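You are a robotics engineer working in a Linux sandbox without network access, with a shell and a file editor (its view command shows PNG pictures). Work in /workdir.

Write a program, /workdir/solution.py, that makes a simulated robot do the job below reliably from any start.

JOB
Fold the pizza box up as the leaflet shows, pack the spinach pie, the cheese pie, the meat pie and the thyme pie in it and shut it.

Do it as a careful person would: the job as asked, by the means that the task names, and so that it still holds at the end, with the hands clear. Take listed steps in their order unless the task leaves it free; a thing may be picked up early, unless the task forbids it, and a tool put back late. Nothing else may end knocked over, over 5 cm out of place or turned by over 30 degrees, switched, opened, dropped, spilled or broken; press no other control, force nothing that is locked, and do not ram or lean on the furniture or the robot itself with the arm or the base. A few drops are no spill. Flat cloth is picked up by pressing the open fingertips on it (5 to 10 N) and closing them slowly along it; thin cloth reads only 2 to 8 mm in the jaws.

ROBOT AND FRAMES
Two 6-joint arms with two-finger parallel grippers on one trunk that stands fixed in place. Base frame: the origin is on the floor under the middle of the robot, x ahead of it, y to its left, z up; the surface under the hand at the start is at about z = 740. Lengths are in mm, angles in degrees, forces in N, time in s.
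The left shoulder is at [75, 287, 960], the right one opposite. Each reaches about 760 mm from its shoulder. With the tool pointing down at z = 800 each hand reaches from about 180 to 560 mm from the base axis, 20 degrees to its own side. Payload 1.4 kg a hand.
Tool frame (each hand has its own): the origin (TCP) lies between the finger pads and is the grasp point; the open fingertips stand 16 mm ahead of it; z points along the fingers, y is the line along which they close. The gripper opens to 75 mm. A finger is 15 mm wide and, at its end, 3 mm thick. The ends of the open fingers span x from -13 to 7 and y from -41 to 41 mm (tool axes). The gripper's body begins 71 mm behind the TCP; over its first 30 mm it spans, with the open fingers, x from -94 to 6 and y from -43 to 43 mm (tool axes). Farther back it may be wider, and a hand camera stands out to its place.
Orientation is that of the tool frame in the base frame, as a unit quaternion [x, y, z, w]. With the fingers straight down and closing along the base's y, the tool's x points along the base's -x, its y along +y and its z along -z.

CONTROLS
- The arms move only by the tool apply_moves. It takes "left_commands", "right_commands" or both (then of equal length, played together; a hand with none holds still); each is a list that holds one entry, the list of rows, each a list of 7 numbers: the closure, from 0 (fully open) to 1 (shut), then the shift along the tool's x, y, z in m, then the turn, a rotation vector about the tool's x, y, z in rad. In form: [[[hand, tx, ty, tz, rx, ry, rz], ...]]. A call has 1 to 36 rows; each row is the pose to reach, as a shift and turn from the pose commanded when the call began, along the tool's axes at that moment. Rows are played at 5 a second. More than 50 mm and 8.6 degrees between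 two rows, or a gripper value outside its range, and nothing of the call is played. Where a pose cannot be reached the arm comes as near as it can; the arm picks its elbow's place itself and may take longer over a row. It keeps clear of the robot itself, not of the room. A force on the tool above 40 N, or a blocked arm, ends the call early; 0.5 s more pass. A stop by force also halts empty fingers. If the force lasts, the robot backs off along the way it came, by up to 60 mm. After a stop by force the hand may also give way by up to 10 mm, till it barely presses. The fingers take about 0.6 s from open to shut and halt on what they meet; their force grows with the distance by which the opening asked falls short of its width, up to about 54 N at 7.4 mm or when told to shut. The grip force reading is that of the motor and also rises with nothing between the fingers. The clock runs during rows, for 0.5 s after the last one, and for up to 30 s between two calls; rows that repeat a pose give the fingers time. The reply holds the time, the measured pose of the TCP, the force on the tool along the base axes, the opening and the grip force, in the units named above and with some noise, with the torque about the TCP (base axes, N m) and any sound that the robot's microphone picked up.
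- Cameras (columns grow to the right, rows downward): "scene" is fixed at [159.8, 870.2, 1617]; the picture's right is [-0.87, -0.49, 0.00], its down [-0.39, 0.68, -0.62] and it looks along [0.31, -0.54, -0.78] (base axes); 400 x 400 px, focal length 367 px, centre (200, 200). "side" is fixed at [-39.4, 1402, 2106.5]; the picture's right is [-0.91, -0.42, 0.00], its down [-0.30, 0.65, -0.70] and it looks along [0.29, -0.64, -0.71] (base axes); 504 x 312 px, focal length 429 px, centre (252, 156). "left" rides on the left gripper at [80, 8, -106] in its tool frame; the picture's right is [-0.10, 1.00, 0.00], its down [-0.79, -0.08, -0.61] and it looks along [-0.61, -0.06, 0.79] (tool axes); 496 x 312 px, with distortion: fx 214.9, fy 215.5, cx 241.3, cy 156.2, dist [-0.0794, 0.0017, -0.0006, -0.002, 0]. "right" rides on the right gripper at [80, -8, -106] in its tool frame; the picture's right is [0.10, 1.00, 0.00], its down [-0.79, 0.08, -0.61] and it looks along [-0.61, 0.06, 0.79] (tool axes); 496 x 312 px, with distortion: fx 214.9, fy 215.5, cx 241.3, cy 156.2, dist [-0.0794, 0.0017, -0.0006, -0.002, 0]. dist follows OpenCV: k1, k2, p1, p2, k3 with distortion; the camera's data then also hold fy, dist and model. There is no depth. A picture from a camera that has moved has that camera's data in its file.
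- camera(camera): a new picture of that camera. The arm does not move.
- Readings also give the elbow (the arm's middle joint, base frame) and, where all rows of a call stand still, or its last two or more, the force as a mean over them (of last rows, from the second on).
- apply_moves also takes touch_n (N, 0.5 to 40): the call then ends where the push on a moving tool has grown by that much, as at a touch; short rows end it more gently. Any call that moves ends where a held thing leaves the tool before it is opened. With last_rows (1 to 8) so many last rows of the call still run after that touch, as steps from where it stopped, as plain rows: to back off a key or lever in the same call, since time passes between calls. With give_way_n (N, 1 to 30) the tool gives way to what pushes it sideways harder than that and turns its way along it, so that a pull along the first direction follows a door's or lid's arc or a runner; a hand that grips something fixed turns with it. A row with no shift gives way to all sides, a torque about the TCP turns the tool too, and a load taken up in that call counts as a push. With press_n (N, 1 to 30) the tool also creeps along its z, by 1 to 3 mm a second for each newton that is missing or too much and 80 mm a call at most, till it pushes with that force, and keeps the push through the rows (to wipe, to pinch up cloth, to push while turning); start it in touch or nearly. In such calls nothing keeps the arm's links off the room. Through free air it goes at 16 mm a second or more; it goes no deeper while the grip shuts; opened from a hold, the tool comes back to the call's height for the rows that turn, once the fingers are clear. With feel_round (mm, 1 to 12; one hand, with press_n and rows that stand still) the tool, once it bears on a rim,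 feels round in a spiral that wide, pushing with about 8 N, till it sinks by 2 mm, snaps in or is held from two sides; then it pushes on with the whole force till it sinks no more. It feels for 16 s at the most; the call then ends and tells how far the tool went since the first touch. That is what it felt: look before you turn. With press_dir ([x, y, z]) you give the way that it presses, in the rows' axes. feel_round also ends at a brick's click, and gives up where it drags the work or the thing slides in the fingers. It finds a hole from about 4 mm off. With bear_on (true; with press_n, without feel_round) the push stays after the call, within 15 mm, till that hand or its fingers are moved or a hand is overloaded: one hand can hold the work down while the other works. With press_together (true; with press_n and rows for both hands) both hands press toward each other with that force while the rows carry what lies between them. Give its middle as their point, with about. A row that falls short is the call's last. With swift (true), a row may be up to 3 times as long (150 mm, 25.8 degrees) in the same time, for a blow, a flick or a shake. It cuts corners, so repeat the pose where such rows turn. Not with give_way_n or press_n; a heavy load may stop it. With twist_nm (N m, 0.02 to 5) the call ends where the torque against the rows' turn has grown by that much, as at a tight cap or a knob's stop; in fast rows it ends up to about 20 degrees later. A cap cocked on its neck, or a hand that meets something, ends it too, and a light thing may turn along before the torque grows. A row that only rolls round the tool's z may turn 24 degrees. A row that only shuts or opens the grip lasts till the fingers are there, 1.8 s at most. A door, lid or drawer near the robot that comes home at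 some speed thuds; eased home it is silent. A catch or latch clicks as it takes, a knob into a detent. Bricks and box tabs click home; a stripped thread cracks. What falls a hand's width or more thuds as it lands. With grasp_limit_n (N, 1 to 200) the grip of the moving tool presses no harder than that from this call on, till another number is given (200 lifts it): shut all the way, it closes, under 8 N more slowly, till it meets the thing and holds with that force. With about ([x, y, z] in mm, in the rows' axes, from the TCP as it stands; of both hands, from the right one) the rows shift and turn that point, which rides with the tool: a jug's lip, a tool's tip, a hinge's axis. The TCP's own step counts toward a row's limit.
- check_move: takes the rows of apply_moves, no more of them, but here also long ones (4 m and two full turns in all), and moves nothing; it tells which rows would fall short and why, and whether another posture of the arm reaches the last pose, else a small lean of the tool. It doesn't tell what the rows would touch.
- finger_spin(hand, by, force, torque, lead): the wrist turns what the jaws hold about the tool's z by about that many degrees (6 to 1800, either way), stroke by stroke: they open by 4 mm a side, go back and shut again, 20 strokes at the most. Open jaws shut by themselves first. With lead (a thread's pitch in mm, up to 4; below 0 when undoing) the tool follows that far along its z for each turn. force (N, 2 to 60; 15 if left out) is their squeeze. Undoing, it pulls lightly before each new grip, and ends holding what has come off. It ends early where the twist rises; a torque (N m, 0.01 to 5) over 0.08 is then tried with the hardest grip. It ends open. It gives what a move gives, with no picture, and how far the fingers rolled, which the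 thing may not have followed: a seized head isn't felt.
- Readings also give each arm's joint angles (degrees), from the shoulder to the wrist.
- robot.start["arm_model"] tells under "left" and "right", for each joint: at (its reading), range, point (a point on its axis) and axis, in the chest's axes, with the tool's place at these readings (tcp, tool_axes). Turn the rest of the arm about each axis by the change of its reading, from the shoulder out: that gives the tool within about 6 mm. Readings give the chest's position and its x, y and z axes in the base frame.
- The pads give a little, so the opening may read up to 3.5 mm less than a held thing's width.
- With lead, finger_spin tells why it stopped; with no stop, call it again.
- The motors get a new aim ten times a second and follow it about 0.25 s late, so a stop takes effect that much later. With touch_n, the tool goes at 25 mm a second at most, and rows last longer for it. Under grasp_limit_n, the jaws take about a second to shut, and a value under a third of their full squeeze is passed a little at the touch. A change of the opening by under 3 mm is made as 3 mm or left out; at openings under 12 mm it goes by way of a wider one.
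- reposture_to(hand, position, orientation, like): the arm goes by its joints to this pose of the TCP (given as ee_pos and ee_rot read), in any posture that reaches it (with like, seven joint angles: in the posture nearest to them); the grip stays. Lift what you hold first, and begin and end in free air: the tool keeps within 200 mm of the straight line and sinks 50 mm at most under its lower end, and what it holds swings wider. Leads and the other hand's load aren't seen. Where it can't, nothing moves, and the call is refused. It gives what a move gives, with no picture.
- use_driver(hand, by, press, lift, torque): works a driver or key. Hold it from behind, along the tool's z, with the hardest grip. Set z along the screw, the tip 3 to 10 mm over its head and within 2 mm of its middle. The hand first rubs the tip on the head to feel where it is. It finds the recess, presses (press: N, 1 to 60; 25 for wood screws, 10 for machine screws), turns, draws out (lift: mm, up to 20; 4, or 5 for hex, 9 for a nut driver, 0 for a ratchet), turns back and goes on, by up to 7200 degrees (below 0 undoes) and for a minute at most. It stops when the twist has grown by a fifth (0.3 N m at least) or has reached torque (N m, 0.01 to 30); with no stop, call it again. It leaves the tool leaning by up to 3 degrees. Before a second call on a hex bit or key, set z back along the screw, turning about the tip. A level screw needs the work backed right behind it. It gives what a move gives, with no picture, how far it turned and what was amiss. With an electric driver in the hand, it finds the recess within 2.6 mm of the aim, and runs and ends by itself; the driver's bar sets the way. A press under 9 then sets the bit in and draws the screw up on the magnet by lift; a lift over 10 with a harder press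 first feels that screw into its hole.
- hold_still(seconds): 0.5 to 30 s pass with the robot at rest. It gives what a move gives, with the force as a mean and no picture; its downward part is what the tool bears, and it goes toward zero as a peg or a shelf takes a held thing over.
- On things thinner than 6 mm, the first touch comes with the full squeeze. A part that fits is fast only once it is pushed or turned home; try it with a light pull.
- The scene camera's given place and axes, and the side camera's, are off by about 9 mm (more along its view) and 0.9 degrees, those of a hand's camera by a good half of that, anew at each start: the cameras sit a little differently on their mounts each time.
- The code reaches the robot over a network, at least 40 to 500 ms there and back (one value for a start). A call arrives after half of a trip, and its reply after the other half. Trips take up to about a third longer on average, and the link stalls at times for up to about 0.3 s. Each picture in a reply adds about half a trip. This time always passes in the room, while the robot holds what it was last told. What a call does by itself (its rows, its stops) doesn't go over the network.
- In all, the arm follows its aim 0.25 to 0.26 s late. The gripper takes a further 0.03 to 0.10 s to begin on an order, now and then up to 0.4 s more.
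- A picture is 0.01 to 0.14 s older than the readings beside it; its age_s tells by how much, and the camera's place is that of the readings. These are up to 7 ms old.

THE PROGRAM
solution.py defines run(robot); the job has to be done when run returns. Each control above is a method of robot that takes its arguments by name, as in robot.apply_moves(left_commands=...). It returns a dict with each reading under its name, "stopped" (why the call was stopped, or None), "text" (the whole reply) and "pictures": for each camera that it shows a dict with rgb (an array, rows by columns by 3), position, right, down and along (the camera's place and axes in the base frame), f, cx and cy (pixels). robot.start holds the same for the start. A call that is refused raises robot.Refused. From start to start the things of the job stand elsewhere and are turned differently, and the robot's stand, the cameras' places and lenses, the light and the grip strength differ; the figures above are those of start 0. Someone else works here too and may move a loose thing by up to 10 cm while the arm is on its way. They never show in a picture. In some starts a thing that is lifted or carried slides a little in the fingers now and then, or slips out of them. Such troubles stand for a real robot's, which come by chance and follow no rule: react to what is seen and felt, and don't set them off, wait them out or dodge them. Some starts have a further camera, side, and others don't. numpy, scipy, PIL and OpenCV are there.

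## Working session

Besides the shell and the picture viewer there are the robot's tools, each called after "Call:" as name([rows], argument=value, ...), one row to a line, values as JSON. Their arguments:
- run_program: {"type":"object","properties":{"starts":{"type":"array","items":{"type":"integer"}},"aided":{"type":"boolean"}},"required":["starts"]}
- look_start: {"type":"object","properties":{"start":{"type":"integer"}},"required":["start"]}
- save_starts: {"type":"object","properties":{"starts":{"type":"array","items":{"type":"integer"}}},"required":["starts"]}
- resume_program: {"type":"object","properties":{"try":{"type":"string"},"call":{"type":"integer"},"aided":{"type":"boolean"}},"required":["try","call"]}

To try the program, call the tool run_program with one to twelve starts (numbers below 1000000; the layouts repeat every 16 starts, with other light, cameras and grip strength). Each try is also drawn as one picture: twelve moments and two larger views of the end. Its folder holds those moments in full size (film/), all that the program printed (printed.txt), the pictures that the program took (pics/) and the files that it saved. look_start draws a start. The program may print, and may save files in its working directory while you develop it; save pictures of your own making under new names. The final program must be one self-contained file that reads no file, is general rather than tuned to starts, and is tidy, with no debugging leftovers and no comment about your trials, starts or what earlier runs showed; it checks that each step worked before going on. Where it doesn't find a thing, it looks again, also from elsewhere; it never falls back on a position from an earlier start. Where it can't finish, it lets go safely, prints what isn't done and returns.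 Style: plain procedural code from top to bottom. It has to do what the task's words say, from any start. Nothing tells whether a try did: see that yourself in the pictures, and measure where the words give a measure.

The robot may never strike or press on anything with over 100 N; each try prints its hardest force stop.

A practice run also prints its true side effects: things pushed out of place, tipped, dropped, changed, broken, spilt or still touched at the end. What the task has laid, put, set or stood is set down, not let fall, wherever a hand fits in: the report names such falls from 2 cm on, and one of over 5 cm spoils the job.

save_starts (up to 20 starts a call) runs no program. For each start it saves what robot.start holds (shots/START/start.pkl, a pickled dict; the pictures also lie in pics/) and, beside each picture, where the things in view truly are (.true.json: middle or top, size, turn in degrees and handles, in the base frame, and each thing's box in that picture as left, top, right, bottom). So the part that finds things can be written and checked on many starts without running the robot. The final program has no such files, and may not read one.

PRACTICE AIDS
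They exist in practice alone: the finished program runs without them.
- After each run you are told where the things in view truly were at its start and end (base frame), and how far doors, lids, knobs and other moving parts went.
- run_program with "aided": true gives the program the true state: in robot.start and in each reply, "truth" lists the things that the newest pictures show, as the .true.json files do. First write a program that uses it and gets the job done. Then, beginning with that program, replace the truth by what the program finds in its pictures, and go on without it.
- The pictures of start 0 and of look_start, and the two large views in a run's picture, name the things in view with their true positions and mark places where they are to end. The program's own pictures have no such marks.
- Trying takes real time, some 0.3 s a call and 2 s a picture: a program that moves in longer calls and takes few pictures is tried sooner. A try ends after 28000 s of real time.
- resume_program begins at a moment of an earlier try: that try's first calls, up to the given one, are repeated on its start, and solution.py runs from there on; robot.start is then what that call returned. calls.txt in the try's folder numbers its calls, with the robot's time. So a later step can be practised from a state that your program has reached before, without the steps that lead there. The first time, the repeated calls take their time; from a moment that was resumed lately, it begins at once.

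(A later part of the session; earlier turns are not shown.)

```bash
cd /workdir && cat src/30_see.py
```

```text
# ---------------------------------------------------------------- seeing
# One estimate with its covariance holds the box, both arms' errors and the fixed cameras' errors.

BOX = slice(0, 17)
PART = {"left": slice(17, 45), "right": slice(45, 73), "scene": slice(73, 79), "side": slice(79, 85)}
FIXED_SPREAD = np.array([8, 8, 8, 0.7, 0.7, 0.7])
PICTURE_SPREAD = np.array([0.6, 0.6, 0.6, 0.15, 0.15, 0.2])
TIP_CORNER = np.array([[6.5, -40.0, 15.0], [6.5, 40.0, 15.0]])


def project(view, points):
    d = (points - view.eye) @ view.R
    x, y = d[..., 0] / np.maximum(d[..., 2], 1), d[..., 1] / np.maximum(d[..., 2], 1)
    k1, k2, p1, p2, k3 = view.dist
    r2 = np.minimum(x * x + y * y, 4)
    radial = 1 + r2 * (k1 + r2 * (k2 + r2 * k3))
    u = x * radial + 2 * p1 * x * y + p2 * (r2 + 2 * x * x)
    v = y * radial + 2 * p2 * x * y + p1 * (r2 + 2 * y * y)
    return np.stack([u, v], -1) * view.focal + view.centre, d[..., 2]


def sample(image, pixels):
    pixels = pixels.astype(np.float32)
    return cv2.remap(image, pixels[..., 0], pixels[..., 1], cv2.INTER_LINEAR,
                     borderMode=cv2.BORDER_CONSTANT, borderValue=(np.nan,) * 3)


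def make_view(job, camera, picture):
    rgb = cv2.GaussianBlur(picture["rgb"].astype(np.float32), (0, 0), 0.6)
    view = SimpleNamespace(
        camera=camera, rgb=rgb, light=rgb.max(2), tan=(rgb[..., 0] - rgb[..., 2]) / (rgb[..., 0] + rgb[..., 2] + 10),
        told_eye=np.array(picture["position"]), dist=picture.get("dist", np.zeros(5)),
        told_R=Rotation.from_matrix(np.array([picture[k] for k in ("right", "down", "along")]).T).as_matrix(),
        focal=np.array([picture["f"], picture.get("fy", picture["f"])]),
        centre=np.array([picture["cx"], picture["cy"]]), q={hand: job.q[hand].copy() for hand in HANDS},
        opening={hand: job.reading[hand + "_opening"] for hand in HANDS})
    aim_view(job, view, job.x)
    return view


def aim_view(job, view, x, jitter=np.zeros(6)):
    """Sets where the camera truly was, given the estimate x."""
    errors = x[PART[view.camera]]
    if view.camera in HANDS:
        arm, q = job.arm[view.camera], view.q[view.camera]
        told_p, told_R = forward(arm, q)[:2]
        view.tool_p, view.tool_R = true_forward(arm, errors, q)[:2]
        view.eye = view.tool_p + view.tool_R @ ((view.told_eye - told_p) @ told_R + errors[MOUNT][:3])
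        view.R = view.tool_R @ from_vector(errors[MOUNT][3:]) @ told_R.T @ view.told_R
    else:
        view.eye, view.R = view.told_eye + errors[:3], from_vector(errors[3:]) @ view.told_R
    view.eye, view.R = view.eye + jitter[:3], from_vector(jitter[3:]) @ view.R


def camera_effects(job, view, x):
    """Shift and turn of the camera for a unit of each number of the estimate."""
    effects = np.zeros((6, len(x)))
    if view.camera in HANDS:
        own = error_effects(job.arm[view.camera], x[PART[view.camera]], view.q[view.camera], view.eye)
        own[:, MOUNT] = np.kron(np.eye(2), view.tool_R)
        effects[:, PART[view.camera]] = own
    else:
        effects[:, PART[view.camera]] = np.eye(6)
    return effects


def pixel_slopes(view, points, normals):
    """Pixels that each point moves along its normal for a mm along each axis."""
    here = project(view, points)[0]
    return np.stack([((project(view, points + 0.1 * step)[0] - here) * normals).sum(1) * 10 for step in np.eye(3)], 1)


def camera_rows(view, points, slopes):
    return -np.hstack([slopes, np.radians(cross(points - view.eye, slopes))])


def box_rows(frames, panel, points, slopes):
    pivots = placed(frames, np.arange(1, len(NAMES)), np.array([(*PANELS[n][1], 0) for n in NAMES[1:]], float))
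    axes = np.einsum("nij,nj->ni", frames[0][1:], np.array([(*PANELS[n][2], 0) for n in NAMES[1:]], float))
    folds = (cross(axes, points[:, None] - pivots) * slopes[:, None]).sum(2) * CARRIES[panel]
    heading = (cross(UP, points - frames[1][0]) * slopes).sum(1)
    return np.c_[slopes[:, :2], np.radians(heading), np.radians(folds)]


def arm_capsules(job, hand, q):
    p, R, points, _ = true_forward(job.arm[hand], job.x[PART[hand]], q)
    tool = np.array([[-44, 0, -200], [-44, 0, -90], [-40, 0, -60], [0, 0, 0], [-20, 0, -100], [85, 0, -105]]) @ R.T + p
    return [(points[0], points[1], 60), (points[1], points[2], 55), (points[2], points[3], 55),
            (points[3], points[4], 55), (tool[0], tool[1], 50), (tool[2], tool[3], 45), (tool[4], tool[5], 20)]


def behind_arms(job, view, points):
    hidden = np.zeros(len(points), bool)
    rays, far = unit(points - view.eye), np.linalg.norm(points - view.eye, axis=1)
    for hand in HANDS:
        for a, b, radius in arm_capsules(job, hand, view.q[hand])[:3 if hand == view.camera else 7]:
            centres = np.linspace(a, b, 8) - view.eye
            along = np.clip(rays @ centres.T, 0, far[:, None])
            hidden |= ((centres ** 2).sum(1) - 2 * along * (rays @ centres.T) + along ** 2 < radius ** 2).any(1)
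    return hidden


def seen_edges(job, view, frames):
    """Points of the box's outline against its background, with their pixels and outward normals."""
    k = EDGE_PANEL
    points = placed(frames, k, EDGE_POINT)
    way = np.einsum("nij,nj->ni", frames[0][k], EDGE_WAY)
    face = frames[0][k][:, :, 2]
    out = unit(cross(points - view.eye, way))
    out *= np.sign((out * cross(way, face)).sum(1))[:, None]
    points = points + HALF_CARD * face * np.sign((out * face).sum(1))[:, None]
    pixels, depth = project(view, points)
    height, width = view.tan.shape
    ok = (depth > 40) & (pixels > 3).all(1) & (pixels < (width - 4, height - 4)).all(1)
    for gap in (1.0, 6.0):
        ok[ok] = np.isinf(first_card(frames, view.eye, points[ok] + gap * out[ok])[0])
    ok[ok] = ~behind_arms(job, view, points[ok])
    k, points, way, out, pixels = k[ok], points[ok], way[ok], out[ok], pixels[ok]
    normals = unit((project(view, points + way)[0] - pixels)[:, ::-1] * (1, -1))
    normals *= np.sign(((project(view, points + out)[0] - pixels) * normals).sum(1))[:, None]
    return k, points, pixels, normals


def find_edges(view, pixels, normals, reach):
    """How far along each normal the card's colour ends, and whether it is seen to."""
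    steps = np.arange(-np.max(reach) - 3, np.max(reach) + 3.01, 0.5)
    line = pixels[:, None] + steps[None, :, None] * normals[:, None]
    tan, light = sample(view.tan, line), sample(view.light, line)
    fall = np.nan_to_num(tan[:, :-12] + tan[:, 2:-10] - tan[:, 12:] - tan[:, 10:-2]) / 2
    fall[~(np.minimum(light[:, :-12], light[:, 12:]) > 65) | (np.abs(steps[6:-6]) > reach[:, None])] = 0
    best, rows = np.argmax(np.minimum(fall, 0.16 + 0.1 * fall) - 0.04 * np.abs(steps[6:-6]) / reach[:, None], 1), np.arange(len(fall))
    part = tan[rows[:, None], best[:, None] + np.arange(13)]
    share = np.clip((part - part[:, -1:]) / (part[:, :1] - part[:, -1:] + 1e-6), 0, 1)
    shift = steps[best] + (share.sum(1) - 0.5) * 0.5
    return np.nan_to_num(shift), (fall[rows, best] > 0.09) & np.isfinite(shift)


def fit_views(job, views, reaches=(24, 24, 16, 10, 6, 4, 3, 3)):
    """Fits the estimate to the box's edges in these views. Gives it, its covariance and the share of edges met."""
    size, extra = len(job.x), 6 * len(views)
    prior = np.r_[job.x, np.zeros(extra)]
    P = np.diag(np.r_[np.zeros(size), np.tile(PICTURE_SPREAD ** 2, len(views))])
    P[:size, :size] = job.P
    known = np.linalg.inv(P)
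    x, fitted = prior.copy(), P
    for reach in reaches:
        frames, blocks = panel_frames(x[BOX]), []
        for i, view in enumerate(views):
            own = slice(size + 6 * i, size + 6 * i + 6)
            aim_view(job, view, x[:size], x[own])
            panel, points, pixels, normals = seen_edges(job, view, frames)
            if not len(panel):
                continue
            slopes = pixel_slopes(view, points, normals)
            J = np.zeros((len(panel), len(x)))
            J[:, own] = camera_rows(view, points, slopes)
            J[:, :size] = J[:, own] @ camera_effects(job, view, x[:size])
            J[:, BOX] = box_rows(frames, panel, points, slopes)
            window = np.clip(3 * np.sqrt(((J @ P) * J).sum(1)), 3, reach)
            shift, found = find_edges(view, pixels, normals, window)
            noise = np.hypot(0.4, 0.5 * np.linalg.norm(slopes, axis=1))
            lit = sample(view.light, pixels[:, None])[:, 0] > 65
            blocks.append((J, shift, found, np.maximum(noise, window / 6), panel, lit))
        if not blocks:
            return job.x, job.P, np.zeros((len(NAMES), 2))
        J, shift, found, noise, panel, lit = (np.concatenate(part) for part in zip(*blocks))
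        step = np.zeros(len(x))
        for _ in range(6):
            weight = found / (noise ** 2 + (shift - J @ step) ** 2 / 2) / 6
            info = known + J.T @ (J * weight[:, None])
            step = np.linalg.solve(info, J.T @ (weight * shift) + known @ (prior - x))
        x, fitted = x + step, np.linalg.inv(info)
    met = found & (np.abs(shift - J @ step) < 2.5 * noise)
    counts = np.c_[np.bincount(panel, met, len(NAMES)), np.bincount(panel, lit | met, len(NAMES))]
    for i, view in enumerate(views):
        aim_view(job, view, x[:size], x[size + 6 * i:size + 6 * i + 6])
    return x[:size], fitted[:size, :size], counts


def measure(job, rows, misses, noise):
    """Takes linear measurements into the estimate."""
    rows = np.atleast_2d(rows)
    gain = job.P @ rows.T @ np.linalg.inv(rows @ job.P @ rows.T + np.diag(np.ones(len(rows)) * noise ** 2))
    job.x = job.x + gain @ np.atleast_1d(misses)
    job.P = job.P - gain @ rows @ job.P
    job.P = (job.P + job.P.T) / 2


def fingertip_pixels(view):
    """The ends of the two open fingers in a hand's picture, or None where they don't stand out."""
    tips = []
    for left, right in ((140, 215), (265, 345)):
        light = cv2.resize(view.light[95:200, left:right], None, fx=4, fy=4, interpolation=cv2.INTER_LINEAR)
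        level, dark = np.percentile(light[:240], 70), np.percentile(light[320:], 25)
        for _ in range(2):
            labels = cv2.connectedComponents((light < min((level + dark) / 2, dark + 60)).astype(np.uint8))[1]
            if not labels[340:].any():
                return None
            finger = labels == np.bincount(labels[340:][labels[340:] > 0]).argmax()
            top = np.nonzero(finger.any(1))[0][0]
            if not 16 <= top < 300 or not 12 < finger[top + 6].sum() < 32 or not 40 < finger[top + 60].sum() < 100:
                return None
            column = np.nonzero(finger[top + 6])[0].mean()
            level = np.median(light[top - 16:top - 8, max(int(column) - 12, 0):int(column) + 12])
        tips.append(((column + 0.5) / 4 - 0.5 + left, top / 4 - 0.5 + 95))
    return np.array(tips) if 100 < tips[1][0] - tips[0][0] < 142 else None


def learn_mount(job, view):
    """Learns from the fingertips in its picture how a hand's camera sits on the hand."""
    tips = fingertip_pixels(view) if view.opening[view.camera] > 74 else None
    if tips is None:
        return False
    aim_view(job, view, job.x)
    points = np.repeat(TIP_CORNER @ view.tool_R.T + view.tool_p, 2, 0)
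    normals = np.tile(np.eye(2), (2, 1))
    rows = np.zeros((4, len(job.x)))
    rows[:, PART[view.camera]][:, MOUNT] = \
        camera_rows(view, points, pixel_slopes(view, points, normals)) @ np.kron(np.eye(2), view.tool_R)
    measure(job, rows, (tips - project(view, points[::2])[0]).ravel(), 0.6)
    return True


def loosen(job, index, spread, value=None):
    """Lets a number of the box's state be less sure, or sets it anew."""
    if value is not None:
        job.x[index] = value
        job.P[index, :] = job.P[:, index] = 0
    job.P[index, index] += spread ** 2


def find_blank(job, view):
    """The flat blank's likeliest x, y and heading in a view, and how well it fits there (1 at best)."""
    cell, corner = 5.0, np.array([-100.0, -600.0])
    grid = np.stack(np.meshgrid(np.arange(220), np.arange(340), indexing="ij"), -1) * cell + corner
    points = np.concatenate([grid, np.full((*grid.shape[:2], 1), TABLE + 3)], -1)
    pixels, depth = project(view, points)
    tan, light = sample(view.tan, pixels), sample(view.light, pixels)
    known = (depth > 50) & (light > 60) & ~behind_arms(job, view, points.reshape(-1, 3)).reshape(depth.shape)
    if known.sum() < 500:
        return np.zeros(3), 0.0
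    pale = np.percentile(tan[known], 15)
    card = np.where(known, np.clip((tan - pale - 0.13) / 0.06, -1, 1), 0).astype(np.float32)
    best = (np.zeros(3), 0.0)
    for heading in np.arange(-60, 61, 2.0):
        shape = np.zeros((181, 181), np.uint8)
        for outline in OUTLINES:
            corners = (outline @ turn(UP, heading)[:2, :2].T / cell + 90)[:, ::-1]
            cv2.fillPoly(shape, [np.round(corners * 16).astype(np.int32)], 1, shift=4)
        rim = cv2.dilate(shape, np.ones((13, 13), np.uint8)) - shape
        pattern = (shape / shape.sum() - rim / rim.sum()).astype(np.float32) / 2
        score = cv2.filter2D(card, -1, pattern, borderType=cv2.BORDER_CONSTANT)
        at = np.unravel_index(score.argmax(), score.shape)
        if score[at] > best[1]:
            best = (np.r_[grid[at], heading], float(score[at]))
    return best
```

```bash
cd /workdir && cat src/40_move.py
```

```text
# ---------------------------------------------------------------- moving
# Poses are true ones; the estimate of the arm's errors turns them into commands.

TIP = np.array([2.0, 0.0, 16.0])
STIFFNESS = np.array([80.0, 80.0, 80.0, 10.5, 10.5, 10.5])
TRUNK = (np.array([-150.0, -430.0, 800.0]), np.array([152.0, 430.0, 850.0]))


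def begin(robot):
    start = robot.start
    job = SimpleNamespace(robot=robot, arm={hand: make_arm(start, hand) for hand in HANDS},
                          q={}, aim={}, told={}, grip={}, tray=None)
    job.x = np.r_[np.zeros(17), ARM_MEAN, ARM_MEAN, np.zeros(12)]
    job.P = np.diag(np.r_[30, 30, 4, [0.2] * 14, ARM_SPREAD, ARM_SPREAD, FIXED_SPREAD, FIXED_SPREAD] ** 2)
    note(job, start)
    for hand in HANDS:
        resume(job, hand)
        job.grip[hand] = start[hand + "_opening"]
    return job


def note(job, reply):
    job.reading = reply
    for hand in HANDS:
        q = np.array(reply[hand + "_joint angles"])[JOINTS]
        p, R, points, axes = forward(job.arm[hand], q)
        J = np.radians(cross(axes, p - points)).T
        job.q[hand] = q + J.T @ np.linalg.solve(J @ J.T + 4 * np.eye(3), reply[hand + "_ee_pos"] - p)


def resume(job, hand):
    """Takes the pose that the arm has for the one commanded, as at the start or after a stop."""
    job.aim[hand] = job.q[hand].copy()
    job.told[hand] = forward(job.arm[hand], job.q[hand])[:2]


def pose(job, hand):
    return true_forward(job.arm[hand], job.x[PART[hand]], job.q[hand])[:2]


def aimed_pose(job, hand):
    return true_forward(job.arm[hand], job.x[PART[hand]], job.aim[hand])[:2]


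def opening_of(job, hand):
    return job.reading[hand + "_opening"]


def force_on(job, hand):
    return np.array(job.reading.get(hand + "_mean force", job.reading[hand + "_wrist_force"]))


def solve(job, hand, p, R, q=None):
    """The joint readings for a pose, or None if it is out of reach."""
    q, miss = inverse(job.arm[hand], job.x[PART[hand]], p, R, job.aim[hand] if q is None else q)
    return q if miss < 1 else None


def hand_points(opening):
    """Points on the hand behind its fingertips, in tool axes."""
    points = [(x, y, z) for x in (6, -44, -94) for y in (-43, 0, 43) for z in (-71, -101)]
    points += [(x, side * (opening / 2 + out), -60) for side in (-1, 1) for x, out in ((6, 20), (-35, 15), (-72, 8))]
    points += [(92, y, z) for y in (-22, 22) for z in (-92, -122)] + [(45, 0, -112)]
    points += [(-44 + 40 * np.cos(a), 40 * np.sin(a), z) for a in np.arange(6) * np.pi / 3 for z in (-140, -190)]
    return np.array(points)


def from_block(points, low, high):
    return np.linalg.norm(np.maximum(np.maximum(low - points, points - high), 0), axis=-1).min()


def from_capsule(points, a, b, radius):
    share = np.clip((points - a) @ (b - a) / ((b - a) @ (b - a)), 0, 1)
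    return np.linalg.norm(points - a - share[:, None] * (b - a), axis=1).min() - radius


def from_card(frames, points):
    return min(from_block((points - t) @ R, (*outline.min(0), -HALF_CARD), (*outline.max(0), HALF_CARD))
               for R, t, outline in zip(*frames, OUTLINES))


def clearance(job, hand, q, opening, frames, tips=False):
    """The room (mm) left between a hand and the robot, the table, the tray and the box."""
    p, R, joints, _ = true_forward(job.arm[hand], job.x[PART[hand]], q)
    points = hand_points(opening)
    if tips:
        points = np.vstack([points, [(x, y * opening / 2, z) for x, z in ((2, 16), (-25, -15)) for y in (-1, 1)]])
    points = points @ R.T + p
    other = HANDS[hand == "left"]
    room = [from_block(points, *TRUNK) - 25, from_block(joints[3:5], *TRUNK) - 70, points[:, 2].min() - TABLE - 8,
            from_capsule(points, joints[0] - 70 * UP, joints[1], 70), from_capsule(points, joints[1], joints[2], 55),
            from_card(frames, points) - 6]
    room += [from_capsule(points, a, b, radius + 12) for a, b, radius in arm_capsules(job, other, job.q[other])]
    if job.tray is not None:
        room.append(from_block((points - job.tray[0]) @ job.tray[1], -TRAY_BLOCK, TRAY_BLOCK) - 8)
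    return min(room)


def ease(job, hand, poses):
    """How much room and joint travel is left over a list of (place, axes, opening); below 0 it can't be done."""
    q, least, limits, frames = MID_JOINTS * 1.0, np.inf, job.arm[hand].range, panel_frames(job.x[BOX])
    for p, R, opening in poses:
        q = solve(job, hand, p, R, q)
        if q is None:
            return -np.inf
        travel_left = min((q - limits[:, 0]).min() - 3, (limits[:, 1] - q).min() - 3, (q[2] - 25) / 2)
        least = min(least, 2 * travel_left, clearance(job, hand, q, opening, frames))
        if least < 0:
            break
    return least


def choose(job, hand, styles, poses_of, enough=20):
    """The first of the styles whose poses leave enough room, else the roomiest that can be done, else None."""
    best, most = None, 0
    for style in styles:
        room = ease(job, hand, poses_of(style))
        if room >= enough:
            return style
        if room >= most:
            best, most = style, room
    return best


def downward(job, hand, point, lean, roll):
    """Tool axes with the fingers leaning out from the arm's foot toward a point, rolled about their length."""
    away = point - job.arm[hand].points[0]
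    return turn(UP, np.degrees(np.arctan2(away[1], away[0]))) @ turn((0, 1, 0), -lean) @ turn(UP, roll) \
        @ np.diag([-1.0, 1.0, -1.0])


def play(job, hand, steps, **options):
    """Plays a list of (joint readings, opening) as rows. Gives why it was stopped, or None."""
    steps = list(steps)
    while steps:
        (p0, R0), rows = job.told[hand], []
        while steps and len(rows) < 36 and (not rows or np.linalg.norm(rows[-1][4:]) < 2.5):
            q, opening = steps.pop(0)
            p, R = forward(job.arm[hand], q)[:2]
            rows.append([float(np.clip(1 - opening / 75, 0, 1)), *((p - p0) @ R0 / 1000).tolist(),
                         *np.radians(to_vector(R0.T @ R)).tolist()])
        commands = {hand + "_commands": [rows]}
        verdict = job.robot.check_move(**commands)["text"]
        if "fall short" in verdict:
            raise Failed(verdict)
        reply = job.robot.apply_moves(**commands, **options)
        note(job, reply)
        job.told[hand], job.aim[hand], job.grip[hand] = (p, R), q, opening
        if reply["stopped"]:
            resume(job, hand)
            return reply["stopped"]
    return None


def follow(job, hand, way, speed=10.0, spin=4.0, rest=1, **options):
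    """Goes along straight lines through the poses of way, each (place, axes, opening)."""
    q, (p0, R0), steps = job.aim[hand], aimed_pose(job, hand), []
    for p, R, opening in way:
        swing = to_vector(R @ R0.T)
        count = int(max(np.linalg.norm(p - p0) / speed, np.linalg.norm(swing) / spin)) + 1
        for share in np.arange(1, count + 1) / count:
            q = solve(job, hand, p0 + share * (p - p0), from_vector(share * swing) @ R0, q)
            if q is None:
                raise Failed("a pose is out of the %s arm's reach" % hand)
            steps.append((q, opening))
        p0, R0 = p, R
    return play(job, hand, steps + steps[-1:] * rest, **options)


def joint_steps(arm, q0, q):
    poses = [forward(arm, q0 + share * (q - q0))[:2] for share in np.linspace(0, 1, 11)]
    pace = max(max(np.linalg.norm(b[0] - a[0]) / 38, np.linalg.norm(to_vector(b[1] @ a[1].T)) / 7.5)
               for a, b in zip(poses, poses[1:]))
    count = int(10 * pace) + 1
    return [q0 + (q - q0) * (i + 1) / count for i in range(count)]


def travel(job, hand, p, R, opening):
    """Goes by the joints through free air, as high and as far out as it must."""
    q0, q = job.aim[hand], solve(job, hand, p, R, MID_JOINTS * 1.0)
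    if q is None:
        raise Failed("a pose is out of the %s arm's reach" % hand)
    frames, wide = panel_frames(job.x[BOX]), max(opening, job.grip[hand])
    needed = min(15, *(clearance(job, hand, end, wide, frames, True) - 3 for end in (q0, q)))
    paths = []
    for rise, out in ((0, 0), (6, 0), (12, 0), (4, 15), (20, 0), (12, 15), (8, 30), (30, 0), (20, 30), (42, 0)):
        lift = np.array([0, 0.6 * out - rise, -out, 0.6 * rise + 0.4 * out, 0, 0])
        stops = np.clip([q0, q0 + lift, q + lift, q] if rise else [q0, q], *(job.arm[hand].range + (1, -1)).T)
        path = [step for a, b in zip(stops, stops[1:]) for step in joint_steps(job.arm[hand], a, b)]
        paths.append((min(clearance(job, hand, step, wide, frames, True) for step in path), path))
        if paths[-1][0] >= needed:
            break
    room, path = max(paths, key=lambda option: option[0])
    if room < min(needed, 0) - 5:
        raise Failed("the %s hand has no free way" % hand)
    if play(job, hand, [(step, opening) for step in path + path[-1:] * 2]):
        raise Failed("the %s hand was stopped on its way" % hand)


def bearing(job, hand, p, R, force, point):
    """The pose to command so that the soft arm rests at (p, R) and pushes with this force at the point."""
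    q = solve(job, hand, p, R)
    if q is None:
        raise Failed("a pose is out of the %s arm's reach" % hand)
    arm, errors = job.arm[hand], job.x[PART[hand]]
    points, axes = true_forward(arm, errors, q)[2:]
    give = np.degrees(cross(axes, point - points) @ force / 1000 / STIFFNESS)
    return true_forward(arm, errors, q + give * min(1, 12.5 / (np.abs(give).max() + 1e-9)))[:2]


def pressing(job, hand, p, R, newtons, point):
    """As bearing, for a push down that spares the soft wrist as far as friction allows."""
    line = point - (p + R @ (-44, 0, -190))
    slant = line[:2] / -line[2]
    slant *= min(1, 0.2 / (np.linalg.norm(slant) + 1e-9))
    return bearing(job, hand, p, R, newtons * np.r_[slant, -1], point)


def settle(job, hand, p, R, opening, tries=2, within=1.0):
    """Takes out what the joints' friction leaves between the tool and a pose."""
    for _ in range(tries):
        now, axes = pose(job, hand)
        if np.linalg.norm(now - p) < within and np.linalg.norm(to_vector(R @ axes.T)) < 0.6 * within:
            break
        aim, aim_axes = aimed_pose(job, hand)
        follow(job, hand, [(aim + p - now, R @ axes.T @ aim_axes, opening)])


def look(job, *cameras):
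    return [make_view(job, camera, job.robot.camera(camera=camera)["pictures"][camera]) for camera in cameras]
```

```bash
cd /workdir && cat src/50_steps.py
```

```text
# ---------------------------------------------------------------- finding the box

TRAY_BLOCK = np.array([88.0, 98.0, 24.0])


def heading(job):
    return turn(UP, job.x[2])


def at(job, u, v, height):
    return heading(job) @ (u, v, 0) + (job.x[0], job.x[1], TABLE + height)


def observe(job, *cameras):
    views = look(job, *cameras)
    job.x, job.P, counts = fit_views(job, views)
    return views, counts


def unsettle(job, shift, swing):
    """Lets the box's place be less sure, as after it has been touched."""
    for index, spread in enumerate((shift, shift, swing)):
        loosen(job, index, spread)


def view_from(job, hand, target, distance, roll=0, least_lean=0):
    """Brings a hand to where its camera sees the target in the free half of its picture."""
    def poses_of(style):
        R = downward(job, hand, target, *style[:2])
        return [(target - R @ (style[2] * unit([-0.28, 0, 0.96]) + (80, 0, -106)), R, 75)]

    styles = [(lean, roll * share, distance + extra) for extra in (0, 60) for share in (1, 0.6, 0)
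              for lean in range(least_lean, 61, 10)]
    style = choose(job, hand, styles, poses_of, 25)
    if style is None:
        return False
    travel(job, hand, *poses_of(style)[0])
    return True


def facing(job, hand):
    """The quarter turn from the box's u axis that a hand's camera faces most nearly."""
    x = aimed_pose(job, hand)[1][:, 0] @ heading(job)
    return 90 * round(np.degrees(np.arctan2(-x[1], -x[0])) / 90)


def survey(job, v, way=None, distance=250, hand="left"):
    """Looks at the box around a point of its middle line, facing this many degrees from its u axis."""
    target = at(job, 0, v, 0)
    away = target - job.arm[hand].points[0]
    roll = job.x[2] + (facing(job, hand) if way is None else way) - np.degrees(np.arctan2(away[1], away[0]))
    view_from(job, hand, target, distance, (roll + 180) % 360 - 180)
    return observe(job, hand, "scene")


def calibrate(job, hand, sights):
    for u, v, distance, roll, lean in sights:
        if view_from(job, hand, at(job, u, v, 0), distance, roll, lean):
            views = look(job, hand)
            learn_mount(job, views[0])
            job.x, job.P, _ = fit_views(job, views)


def felt_height(job, hand, local, height):
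    """Learns from a point of the hand that rests on something at this height over the table."""
    p, R = pose(job, hand)
    point, row = p + R @ local, np.zeros(len(job.x))
    row[PART[hand]] = error_effects(job.arm[hand], job.x[PART[hand]], job.q[hand], point)[2]
    miss = TABLE + height - point[2]
    if abs(miss) < 8:
        measure(job, row, miss, 0.8)


# ---------------------------------------------------------------- raising a flap that lies flat

WIDTH = {"near side": 53.2, "far side": 53.2, "near wing": 43.1, "far wing": 43.1, "flap": 44.3, "inner": 52.0}
SIDE_PLACES, WING_PLACES = (0, -30, 30, -60, 60, -84, 84), (0, -40, 40)
PLACES = {"near side": SIDE_PLACES, "far side": SIDE_PLACES, "near wing": WING_PLACES, "far wing": WING_PLACES,
          "flap": (0, -30, 30, -58, 58), "inner": (0, -18, 18)}


def hinge(job, name, along):
    """A point on a crease, and the level direction from there out over its flap."""
    parent, point, axis, _ = PANELS[name]
    R, t = (part[NAMES.index(parent)] for part in panel_frames(job.x[BOX]))
    axis = np.array([*axis, 0.0])
    return R @ ((*point, 0) + along * axis) + t, unit(cross(UP, R @ axis))


def rising(out, degrees):
    return out * np.cos(np.radians(degrees)) + UP * np.sin(np.radians(degrees))


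def jaws(out, side, tilt, inner_tip, opening):
    """The pose with one fingertip at a point and the other further out, the hand tilted inward."""
    R = tool_axes(rising(out, tilt - 90), side * rising(out, tilt))
    return inner_tip + rising(out, tilt) * opening / 2 - R @ TIP, R


def flap_site(job, hand, name, inset, gap, tilts):
    """Where along a flap, which way round and how far tilted the hand can work on it, or None."""
    def poses_of(style):
        (crease, out), side, tilt = hinge(job, name, style[0]), *style[1:]
        tip, wide = crease - inset * out, min(75, inset + 8 + WIDTH[name] * np.cos(np.radians(job.x[CREASE[name]])))
        return [(*jaws(out, side, 0, tip + 70 * UP, wide), wide), (*jaws(out, side, -3, tip, wide), wide),
                (*jaws(out, side, tilt + 3, tip - 6 * UP, gap), gap)]

    for tilt in tilts:
        style = choose(job, hand, [(along, side, tilt) for along in PLACES[name] for side in (1, -1)], poses_of)
        if style:
            return SimpleNamespace(hand=hand, name=name, along=style[0], side=style[1], tilt=tilt, extra=0.0)
    return None


def straddle(job, site, spare, wide):
    """Sets one fingertip a little beyond a flap's edge and the other on the card inside its crease."""
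    hand, name = site.hand, site.name
    for above in (True, False):
        site.crease, site.out = hinge(job, name, site.along)
        angle = np.radians(job.x[CREASE[name]])
        site.reach = WIDTH[name] * np.cos(angle) + HALF_CARD * np.sin(angle)
        site.tip = site.crease + (site.reach + spare - wide) * site.out + HALF_CARD * UP
        p, R = jaws(site.out, site.side, LEVEL_TILT, site.tip, wide)
        if above:
            travel(job, hand, p + (WIDTH[name] * np.sin(angle) + 45) * UP, R, wide)
            unsettle(job, 1.5, 0.3)
            observe(job, hand)
    follow(job, hand, [(p + 6 * UP, R, wide)], speed=12, grasp_limit_n=200)
    settle(job, hand, p + 6 * UP, R, wide, within=1.2)
    aim, axes = aimed_pose(job, hand)
    follow(job, hand, [(aim - 11 * UP, axes, wide)], speed=6)
    felt_height(job, hand, TIP, 1.2)


def pinned(job, site, tilt, gap, newtons, slant, share=0.0):
    """The pose to command for the inner fingertip to pin the card down, pushing inward by a share of that."""
    force = -newtons * ((1 + site.extra) * UP + slant * site.out)
    return bearing(job, site.hand, *jaws(site.out, site.side, tilt, site.tip, gap), force, site.tip + share * gap * site.out)


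def pin(job, site, tilt, gap, newtons, slant, share, opening):
    """Pins the card down, and makes up for what the push then lacks."""
    follow(job, site.hand, [(*pinned(job, site, tilt, gap, newtons, slant, share), opening)], speed=14, rest=2)
    site.extra = float(np.clip(site.extra + 1 - (force_on(job, site.hand)[2] + 1.5) / newtons, -0.2, 0.3))


def leave(job, site, tilt, gap):
    """Eases off a flap, lets it spring back and rises."""
    hand, out, side = site.hand, site.out, site.side
    follow(job, hand, [(*pinned(job, site, tilt, 75, 6, 0), 75)], speed=14, rest=2)
    follow(job, hand, [(*jaws(out, side, tilt, site.tip + 5 * UP, 75), 75)], speed=20, spin=6, rest=0)


def pinch_flap(job, site, inset):
    """Pinches a low flap's edge against a fingertip that pins the card, and tilts it up. Tells if it held."""
    hand, start = site.hand, job.x[CREASE[site.name]]
    wide = min(75, WIDTH[site.name] + inset + 10)
    straddle(job, site, 4.5, wide)
    gap = min(wide - 8, site.reach + inset)
    follow(job, hand, [(*pinned(job, site, LEVEL_TILT, wide, 11, 0.33, 0.45), wide)], speed=14, rest=0)
    site.tip = site.crease + (site.reach - gap) * site.out + HALF_CARD * UP
    follow(job, hand, [(*pinned(job, site, LEVEL_TILT, gap, 11, 0.33, 0.45), gap - 1)], rest=4)
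    pin(job, site, LEVEL_TILT, gap, 25, 0.2, 0.1, gap - 1)
    follow(job, hand, [(*pinned(job, site, LEVEL_TILT, gap, 25, 0.2, 0.1), 0)], rest=3, grasp_limit_n=20)
    way = [(*pinned(job, site, tilt, gap, np.interp(tilt, (22, 45), (25, 16)), np.interp(tilt, (18, 45), (0.2, -0.3)), -0.2), 0)
           for tilt in np.linspace(0, site.tilt, int(site.tilt / 2.5))]
    stopped = follow(job, hand, way, speed=30, spin=6, rest=15)
    held = not stopped and opening_of(job, hand) > WIDTH[site.name] - 16
    DEBUG(job, site, 'pinch')
    leave(job, site, site.tilt, gap)
    follow(job, hand, [(*jaws(site.out, site.side, 0, site.tip + 65 * UP, 75), 75)], speed=14, spin=6)
    loosen(job, CREASE[site.name], 6, max(start, 0.65 * (site.tilt + start + inset / 2 - 12) if held else 8))
    unsettle(job, 4, 1.2)
    return held


def fork_pose(site, depth, angle, tilt):
    """The pose whose outer pad has a flap's edge that deep, while the inner fingertip rides on its face."""
    out, width, slant = site.out, WIDTH[site.name], np.radians(angle - tilt)
    gap = min(width * np.cos(slant), depth / np.tan(slant)) + 3 * np.sin(slant)
    edge = site.crease + width * rising(out, angle) + HALF_CARD * np.sin(slant) * rising(out, tilt)
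    return jaws(out, site.side, tilt, edge + depth * rising(out, tilt - 90) - gap * rising(out, tilt), gap)


def stand_flap(job, site):
    """Shuts the jaws on a flap that is part way up, which stands it between them, and tilts it inward."""
    hand, start = site.hand, job.x[CREASE[site.name]]
    straddle(job, site, 7, min(75, WIDTH[site.name] * np.cos(np.radians(start)) + 18))
    start = job.x[CREASE[site.name]]
    depth = WIDTH[site.name] * np.sin(np.radians(start)) - HALF_CARD
    way = [(*fork_pose(site, depth, angle, 0), 0) for angle in np.linspace(start, 90, 20)]
    follow(job, hand, way[:1], rest=4, grasp_limit_n=22)
    follow(job, hand, way[1:], rest=2)
    way = [fork_pose(site, depth, 90 + tilt, tilt) for tilt in np.linspace(0, site.tilt, 10)]
    follow(job, hand, [(p - 3 * UP, R, 0) for p, R in way], rest=15, grasp_limit_n=45)
    held = opening_of(job, hand)
    DEBUG(job, site, 'stand')
    follow(job, hand, [(*way[4], 0), (*way[0], 0), (*way[0], 55)], rest=2)
    follow(job, hand, [(way[0][0] + 45 * UP, way[0][1], 55)], speed=14)
    loosen(job, CREASE[site.name], 8, 0.65 * (77 + site.tilt))
    unsettle(job, 6, 2)
    return held


def crease_flap(job, site, angle):
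    """Pins the card well inside a standing flap and bends the flap over by closing the jaws, till it keeps its angle."""
    hand, tilt, bend = site.hand, np.radians(site.tilt), np.radians(angle)
    straddle(job, site, max(5, 75 - CREASE_INSET - WIDTH[site.name] * np.cos(np.radians(job.x[CREASE[site.name]]))), 75)
    pin(job, site, 0, 75, 18, 0.1, 0, 75)
    follow(job, hand, [(*pinned(job, site, step, 75, 18, 0.1), 75) for step in np.linspace(0, site.tilt, 11)], speed=30, spin=6)
    p, R = pose(job, hand)
    site.tip += np.clip((p + R @ (TIP - (0, site.side * 37.5, 0)) - site.tip) @ site.out, -6, 6) * site.out
    inset = (site.crease - site.tip) @ site.out
    last = (inset * np.sin(bend) + HALF_CARD + 3.2 * np.cos(bend)) / np.sin(bend - tilt)
    way = [(*pinned(job, site, site.tilt, gap, 18, 0.1, np.interp(gap, (last, 70), (0.4, 0))), gap - 1.5)
           for gap in np.arange(last, 75, 3.2)[::-1]]
    follow(job, hand, way, speed=30, spin=6, rest=20)
    DEBUG(job, site, 'crease %.0f last %.1f inset %.0f' % (angle, last, inset))
    leave(job, site, site.tilt, last)
    site.tip = site.tip + 15 * site.out
    follow(job, hand, [(*jaws(site.out, site.side, 0, site.tip + 8 * UP, 75), 75),
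                       (*jaws(site.out, site.side, 0, site.tip + 75 * UP, 75), 75)], speed=14, spin=6)
    loosen(job, CREASE[site.name], 8, 0.65 * (angle - 12))
    unsettle(job, 4, 1.2)


def raise_flap(job, name, least, most=None):
    """Works a flap up, stage by stage, till it stays at the least angle or more."""
    middle, bend = PANELS[name][1][1] * 0.8, 12 + (least + 4) / 0.65
    for attempt in range(10):
        angle = job.x[CREASE[name]]
        if angle >= least:
            return
        if angle < 3.5 and attempt:
            step, site = pinch_flap, flap_site(job, "left", name, 20, 70, (17,))
        elif angle < 19:
            step, site = pinch_flap, flap_site(job, "left", name, 2, WIDTH[name], (45, 38, 30, 22))
        elif angle < 50:
            step, site = stand_flap, flap_site(job, "left", name, 12, 20, (30, 22, 12))
        else:
            step, site = crease_flap, flap_site(job, "left", name, CREASE_INSET, 30, (27, 23))
        if site is None:
            raise Failed("the %s is out of reach" % name)
        step(job, site, *{pinch_flap: [2 if site.tilt > 17 else 24], stand_flap: [], crease_flap: [bend]}[step])
        survey(job, middle)
        AFTER(job, name)
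        if step is crease_flap:
            bend = min(164, bend + (least + 4 - job.x[CREASE[name]]) / 0.65)
    raise Failed("the %s does not stay up" % name)


LEVEL_TILT, CREASE_INSET = -2.4, 50


# ---------------------------------------------------------------- moving and holding the box

def room_at(job, place):
    """The room that the box would have there, to the tray and to whatever stands beyond it."""
    points = placed(panel_frames(np.r_[place, job.x[3:17]]), EDGE_PANEL, EDGE_POINT)
    return min(job.far_limit - points[:, 0].max(),
               from_block((points - job.tray[0]) @ job.tray[1], -TRAY_BLOCK, TRAY_BLOCK) - 12)


def best_place(job, wish, least_x):
    """The place nearest to the wish that the box can slide to."""
    now = job.x[:3]
    needed = min(0, room_at(job, now) - 2)
    steps = np.stack(np.meshgrid(np.arange(-120, 121, 12), np.arange(0, 300, 12), (-12, -6, 0, 6, 12)), -1).reshape(-1, 3)
    for step in sorted(steps, key=lambda step: np.linalg.norm(step * (2, 1, 6))):
        place = wish + step
        if place[0] >= least_x and room_at(job, place) >= 0 and \
                all(room_at(job, now + share * (place - now)) >= needed for share in np.linspace(0.1, 0.9, 9)):
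            return place
    return now.copy()


def wall_grip(place, u, v, side, rise):
    B = turn(UP, place[2])
    R = B @ tool_axes(-UP, (side, 0, 0))
    return B @ (u, v, 0) + (place[0], place[1], TABLE + 28 + rise) - R @ TIP, R


def shift_box(job, wish, least_x):
    """Slides the box by a standing side wall to the best place near the wish."""
    for _ in range(3):
        goal = best_place(job, np.array(wish, float), least_x)
        if np.linalg.norm((goal - job.x[:3]) * (1, 0.6, 4)) < 22:
            return
        styles = [(name, v, side) for v in (40, 0, 70, -40) for name in ("near side", "far side") for side in (1, -1)
                  if job.x[CREASE[name]] > 45]

        def poses_of(style):
            u = PANELS[style[0]][1][0]
            return [(*wall_grip(place, u, *style[1:], rise), 56) for place in (job.x[:3], goal) for rise in (50, 0)]

        style = choose(job, "left", styles, poses_of)
        if style is None:
            raise Failed("no wall to slide the box by is in reach")
        name, v, side = style
        u = PANELS[name][1][0]
        top = u + np.sign(u) * 30 * np.cos(np.radians(job.x[CREASE[name]]))
        travel(job, "left", *wall_grip(job.x[:3], top, v, side, 55), 56)
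        observe(job, "left")
        start = job.x[:3].copy()
        follow(job, "left", [(*wall_grip(start, top, v, side, 0), 56)], grasp_limit_n=40)
        follow(job, "left", [(*wall_grip(start, u, v, side, 0), 0)], rest=6)
        if 0.8 < opening_of(job, "left") < 6:
            follow(job, "left", [(*wall_grip(start + share * (goal - start), u, v, side, 4), 0)
                                 for share in np.linspace(0, 1, 9)], speed=8, spin=2)
            settle(job, "left", *wall_grip(goal, u, v, side, 2), 0, within=3)
            for index in range(3):
                loosen(job, index, 0.1, goal[index])
        p, R = aimed_pose(job, "left")
        follow(job, "left", [(p, R, 56)], rest=3)
        follow(job, "left", [(p + 55 * UP, R, 56)], speed=14)
        unsettle(job, 6, 2)
        loosen(job, CREASE[name], 2)
        survey(job, 30)
        TELL(job, 'shift %s goal %s' % (style, goal))


def hold_box(job, hand, spots, leans, newtons):
    """Presses the box down with both fingertips of a hand, at the first of the spots that it reaches well."""
    def poses_of(style):
        point = at(job, *style[0], 3)
        R = downward(job, hand, point, style[1], 0)
        return [(point + rise * UP - R @ TIP, R, 36) for rise in (70, 0)]

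    style = choose(job, hand, [(spot, lean) for spot in spots for lean in leans], poses_of, 15)
    if style is None:
        raise Failed("the %s hand finds no place to hold the box" % hand)
    above, (p, R, _) = poses_of(style)
    travel(job, hand, *above)
    follow(job, hand, [(p + 5 * UP, R, 36)], speed=12, rest=0)
    follow(job, hand, [(p - 5 * UP, R, 36)], speed=5, rest=0)
    for _ in range(3):
        follow(job, hand, [(*pressing(job, hand, p, R, newtons, p + R @ TIP), 36)], rest=2)
        if force_on(job, hand)[2] > 0.7 * newtons:
            return above, (p + 6 * UP, R, 36)
        p = p - 5 * UP
    raise Failed("the %s hand does not find the box under it" % hand)


def let_go(job, hand, hold):
    follow(job, hand, hold[::-1], speed=12)
    unsettle(job, 2, 0.5)


# ---------------------------------------------------------------- the ears

def ear_grip(job, name, side, angle, rise):
    """The pose with the jaws round an ear that is bent by this angle, and the wrist over its crease."""
    u, v = np.sign(PANELS[name][1])
    lean = 30 * np.cos(np.radians(job.x[CREASE[PANELS[name][0]]]))
    way = heading(job) @ (-u * np.sin(np.radians(angle)), v * np.cos(np.radians(angle)), 0)
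    R = tool_axes(rising(way, -90 if side > 0 else -66), side * cross(way, UP))
    return at(job, u * (96.5 + lean), v * 98.3, 33 + rise) + 46 * way - R @ TIP, R


def fold_ear(job, name, bend=146):
    """Takes an ear between the jaws and turns it about its crease, far enough for it to stay square."""
    start = job.x[CREASE[name]]

    def poses_of(style):
        return [(*ear_grip(job, name, style[0], angle, rise), 40)
                for angle, rise in ((start + style[1], 50), (start + style[1], 0), (50, 0), (100, 0), (bend, 0))]

    style = choose(job, "left", [(side, lead) for lead in (0, 15, 28) for side in (1, -1)], poses_of, 12)
    if style is None:
        raise Failed("the %s is out of reach" % name)
    side, first, wide = style[0], start + style[1], 40 + style[1]
    travel(job, "left", *ear_grip(job, name, side, first, 50), wide)
    unsettle(job, 1.5, 0.3)
    observe(job, "left")
    follow(job, "left", [(*ear_grip(job, name, side, first, 0), wide)], grasp_limit_n=22)
    follow(job, "left", [(*ear_grip(job, name, side, first, 0), 0)], rest=6)
    held = 0.8 < opening_of(job, "left") < 6
    if held:
        follow(job, "left", [(*ear_grip(job, name, side, angle, 0), 0) for angle in np.linspace(first, bend, 24)], spin=7.5, rest=22)
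        TELL(job, name + ' %s op %.1f' % (style, opening_of(job, "left")), 'left')
        first = 0.65 * (bend - 10)
        follow(job, "left", [(*ear_grip(job, name, side, angle, 0), 0) for angle in np.linspace(bend, first, 10)], spin=7.5)
        loosen(job, CREASE[name], 6, first)
    follow(job, "left", [(*ear_grip(job, name, side, first, 0), 26)], rest=3)
    follow(job, "left", [(*ear_grip(job, name, side, first, 50), 26)], speed=14)
    loosen(job, CREASE[PANELS[name][0]], 2)
    unsettle(job, 3, 1)
    return held


# ---------------------------------------------------------------- the front wall

CREASE_MOMENT = 340.0


def toward(degrees):
    """The direction of a panel, inward and upward, that has been turned this far up from lying flat."""
    return np.array([-np.cos(np.radians(degrees)), np.sin(np.radians(degrees))])


def rolling_pose(job, style, front, roll, tilt, gap, moment, back=0.0):
    """The pose whose inner finger lies on the inner wall at these angles, and that to command for it to push."""
    along, side, swing = style
    crease, out = hinge(job, "front", along)
    knee = 53.2 * toward(front) + 6.7 * toward(front + roll / 2)
    face = max(front + roll, 105 + tilt)
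    push = toward(face + 90)
    tip = knee + 52 * toward(front + roll) - 15 * toward(face) - (4 + back) * push
    force = toward(face + 80)
    lever = max(abs(np.cross(tip if front < 90 else tip - knee, force)), 36)
    force *= moment / lever * np.array([front + roll < 190, 1])
    point = crease - tip[0] * out + tip[1] * UP
    p, R = jaws(out, side, tilt, point, gap)
    lean = turn(out, swing)
    return point + lean @ (p - point), lean @ R, -force[0] * out + force[1] * UP, point


def roll_front(job):
    """Raises the front wall by its inner wall, rolls that over the ears and squeezes the two together."""
    hand, front, roll = "right", job.x[CREASE["front"]], job.x[CREASE["top"]] + job.x[CREASE["inner"]]
    bent = min(roll + 14, 100)
    stages = [(front, roll, 0.0)] + [(f, bent, 1.0) for f in np.linspace(front + 8, 89.9, 14)]
    stages += [(90, r, 1.0) for r in np.linspace(bent + 5, 168, 24)]
    plan = []
    for f, r, load in stages:
        tilt = np.interp(f + r, (50, 170), (-34, 0))
        closed = 8.5 + 37 * np.sin(np.radians(r)) + 4 * np.cos(np.radians(r / 2)) + 4 * (r < 160)
        gap = np.interp(f + r, (95, 160), (3, 62)) if r < 100 else closed + np.interp(r, (100, 128), (10, -3))
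        plan.append((f, r, tilt, gap, load * CREASE_MOMENT))

    def poses_of(style):
        return [(*rolling_pose(job, style, *stage)[:2], stage[3]) for stage in plan[::6] + plan[-1:]]

    styles = [(along, side, swing) for swing in (0, 15, 28) for along in (0, 25, 45) for side in (1, -1)]
    style = choose(job, hand, styles, poses_of, 15)
    if style is None:
        raise Failed("the front wall is out of reach")
    p, R = rolling_pose(job, style, *plan[0], back=14)[:2]
    travel(job, hand, p + 60 * UP, R, plan[0][3])
    follow(job, hand, [(p, R, plan[0][3])], grasp_limit_n=200)
    settle(job, hand, p, R, plan[0][3], within=1.5)
    TELL(job, 'front start %s' % (style,), hand)
    way = [(*bearing(job, hand, *rolling_pose(job, style, *stage)), stage[3]) for stage in plan]
    for part in (way[:4], way[4:9], way[9:15], way[15:22], way[22:27], way[27:32], way[32:]):
        follow(job, hand, part, speed=12)
        TELL(job, 'front', hand)
    p, R = rolling_pose(job, style, 90, 180, 0, 10, 0)[:2]
    follow(job, hand, [(p, R, 0)], rest=12)
    TELL(job, 'front shut', hand)
    follow(job, hand, [(p, R, 40)], rest=5)
    TELL(job, 'front open', hand)
    follow(job, hand, [(p + 70 * UP, R, 40)])
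```

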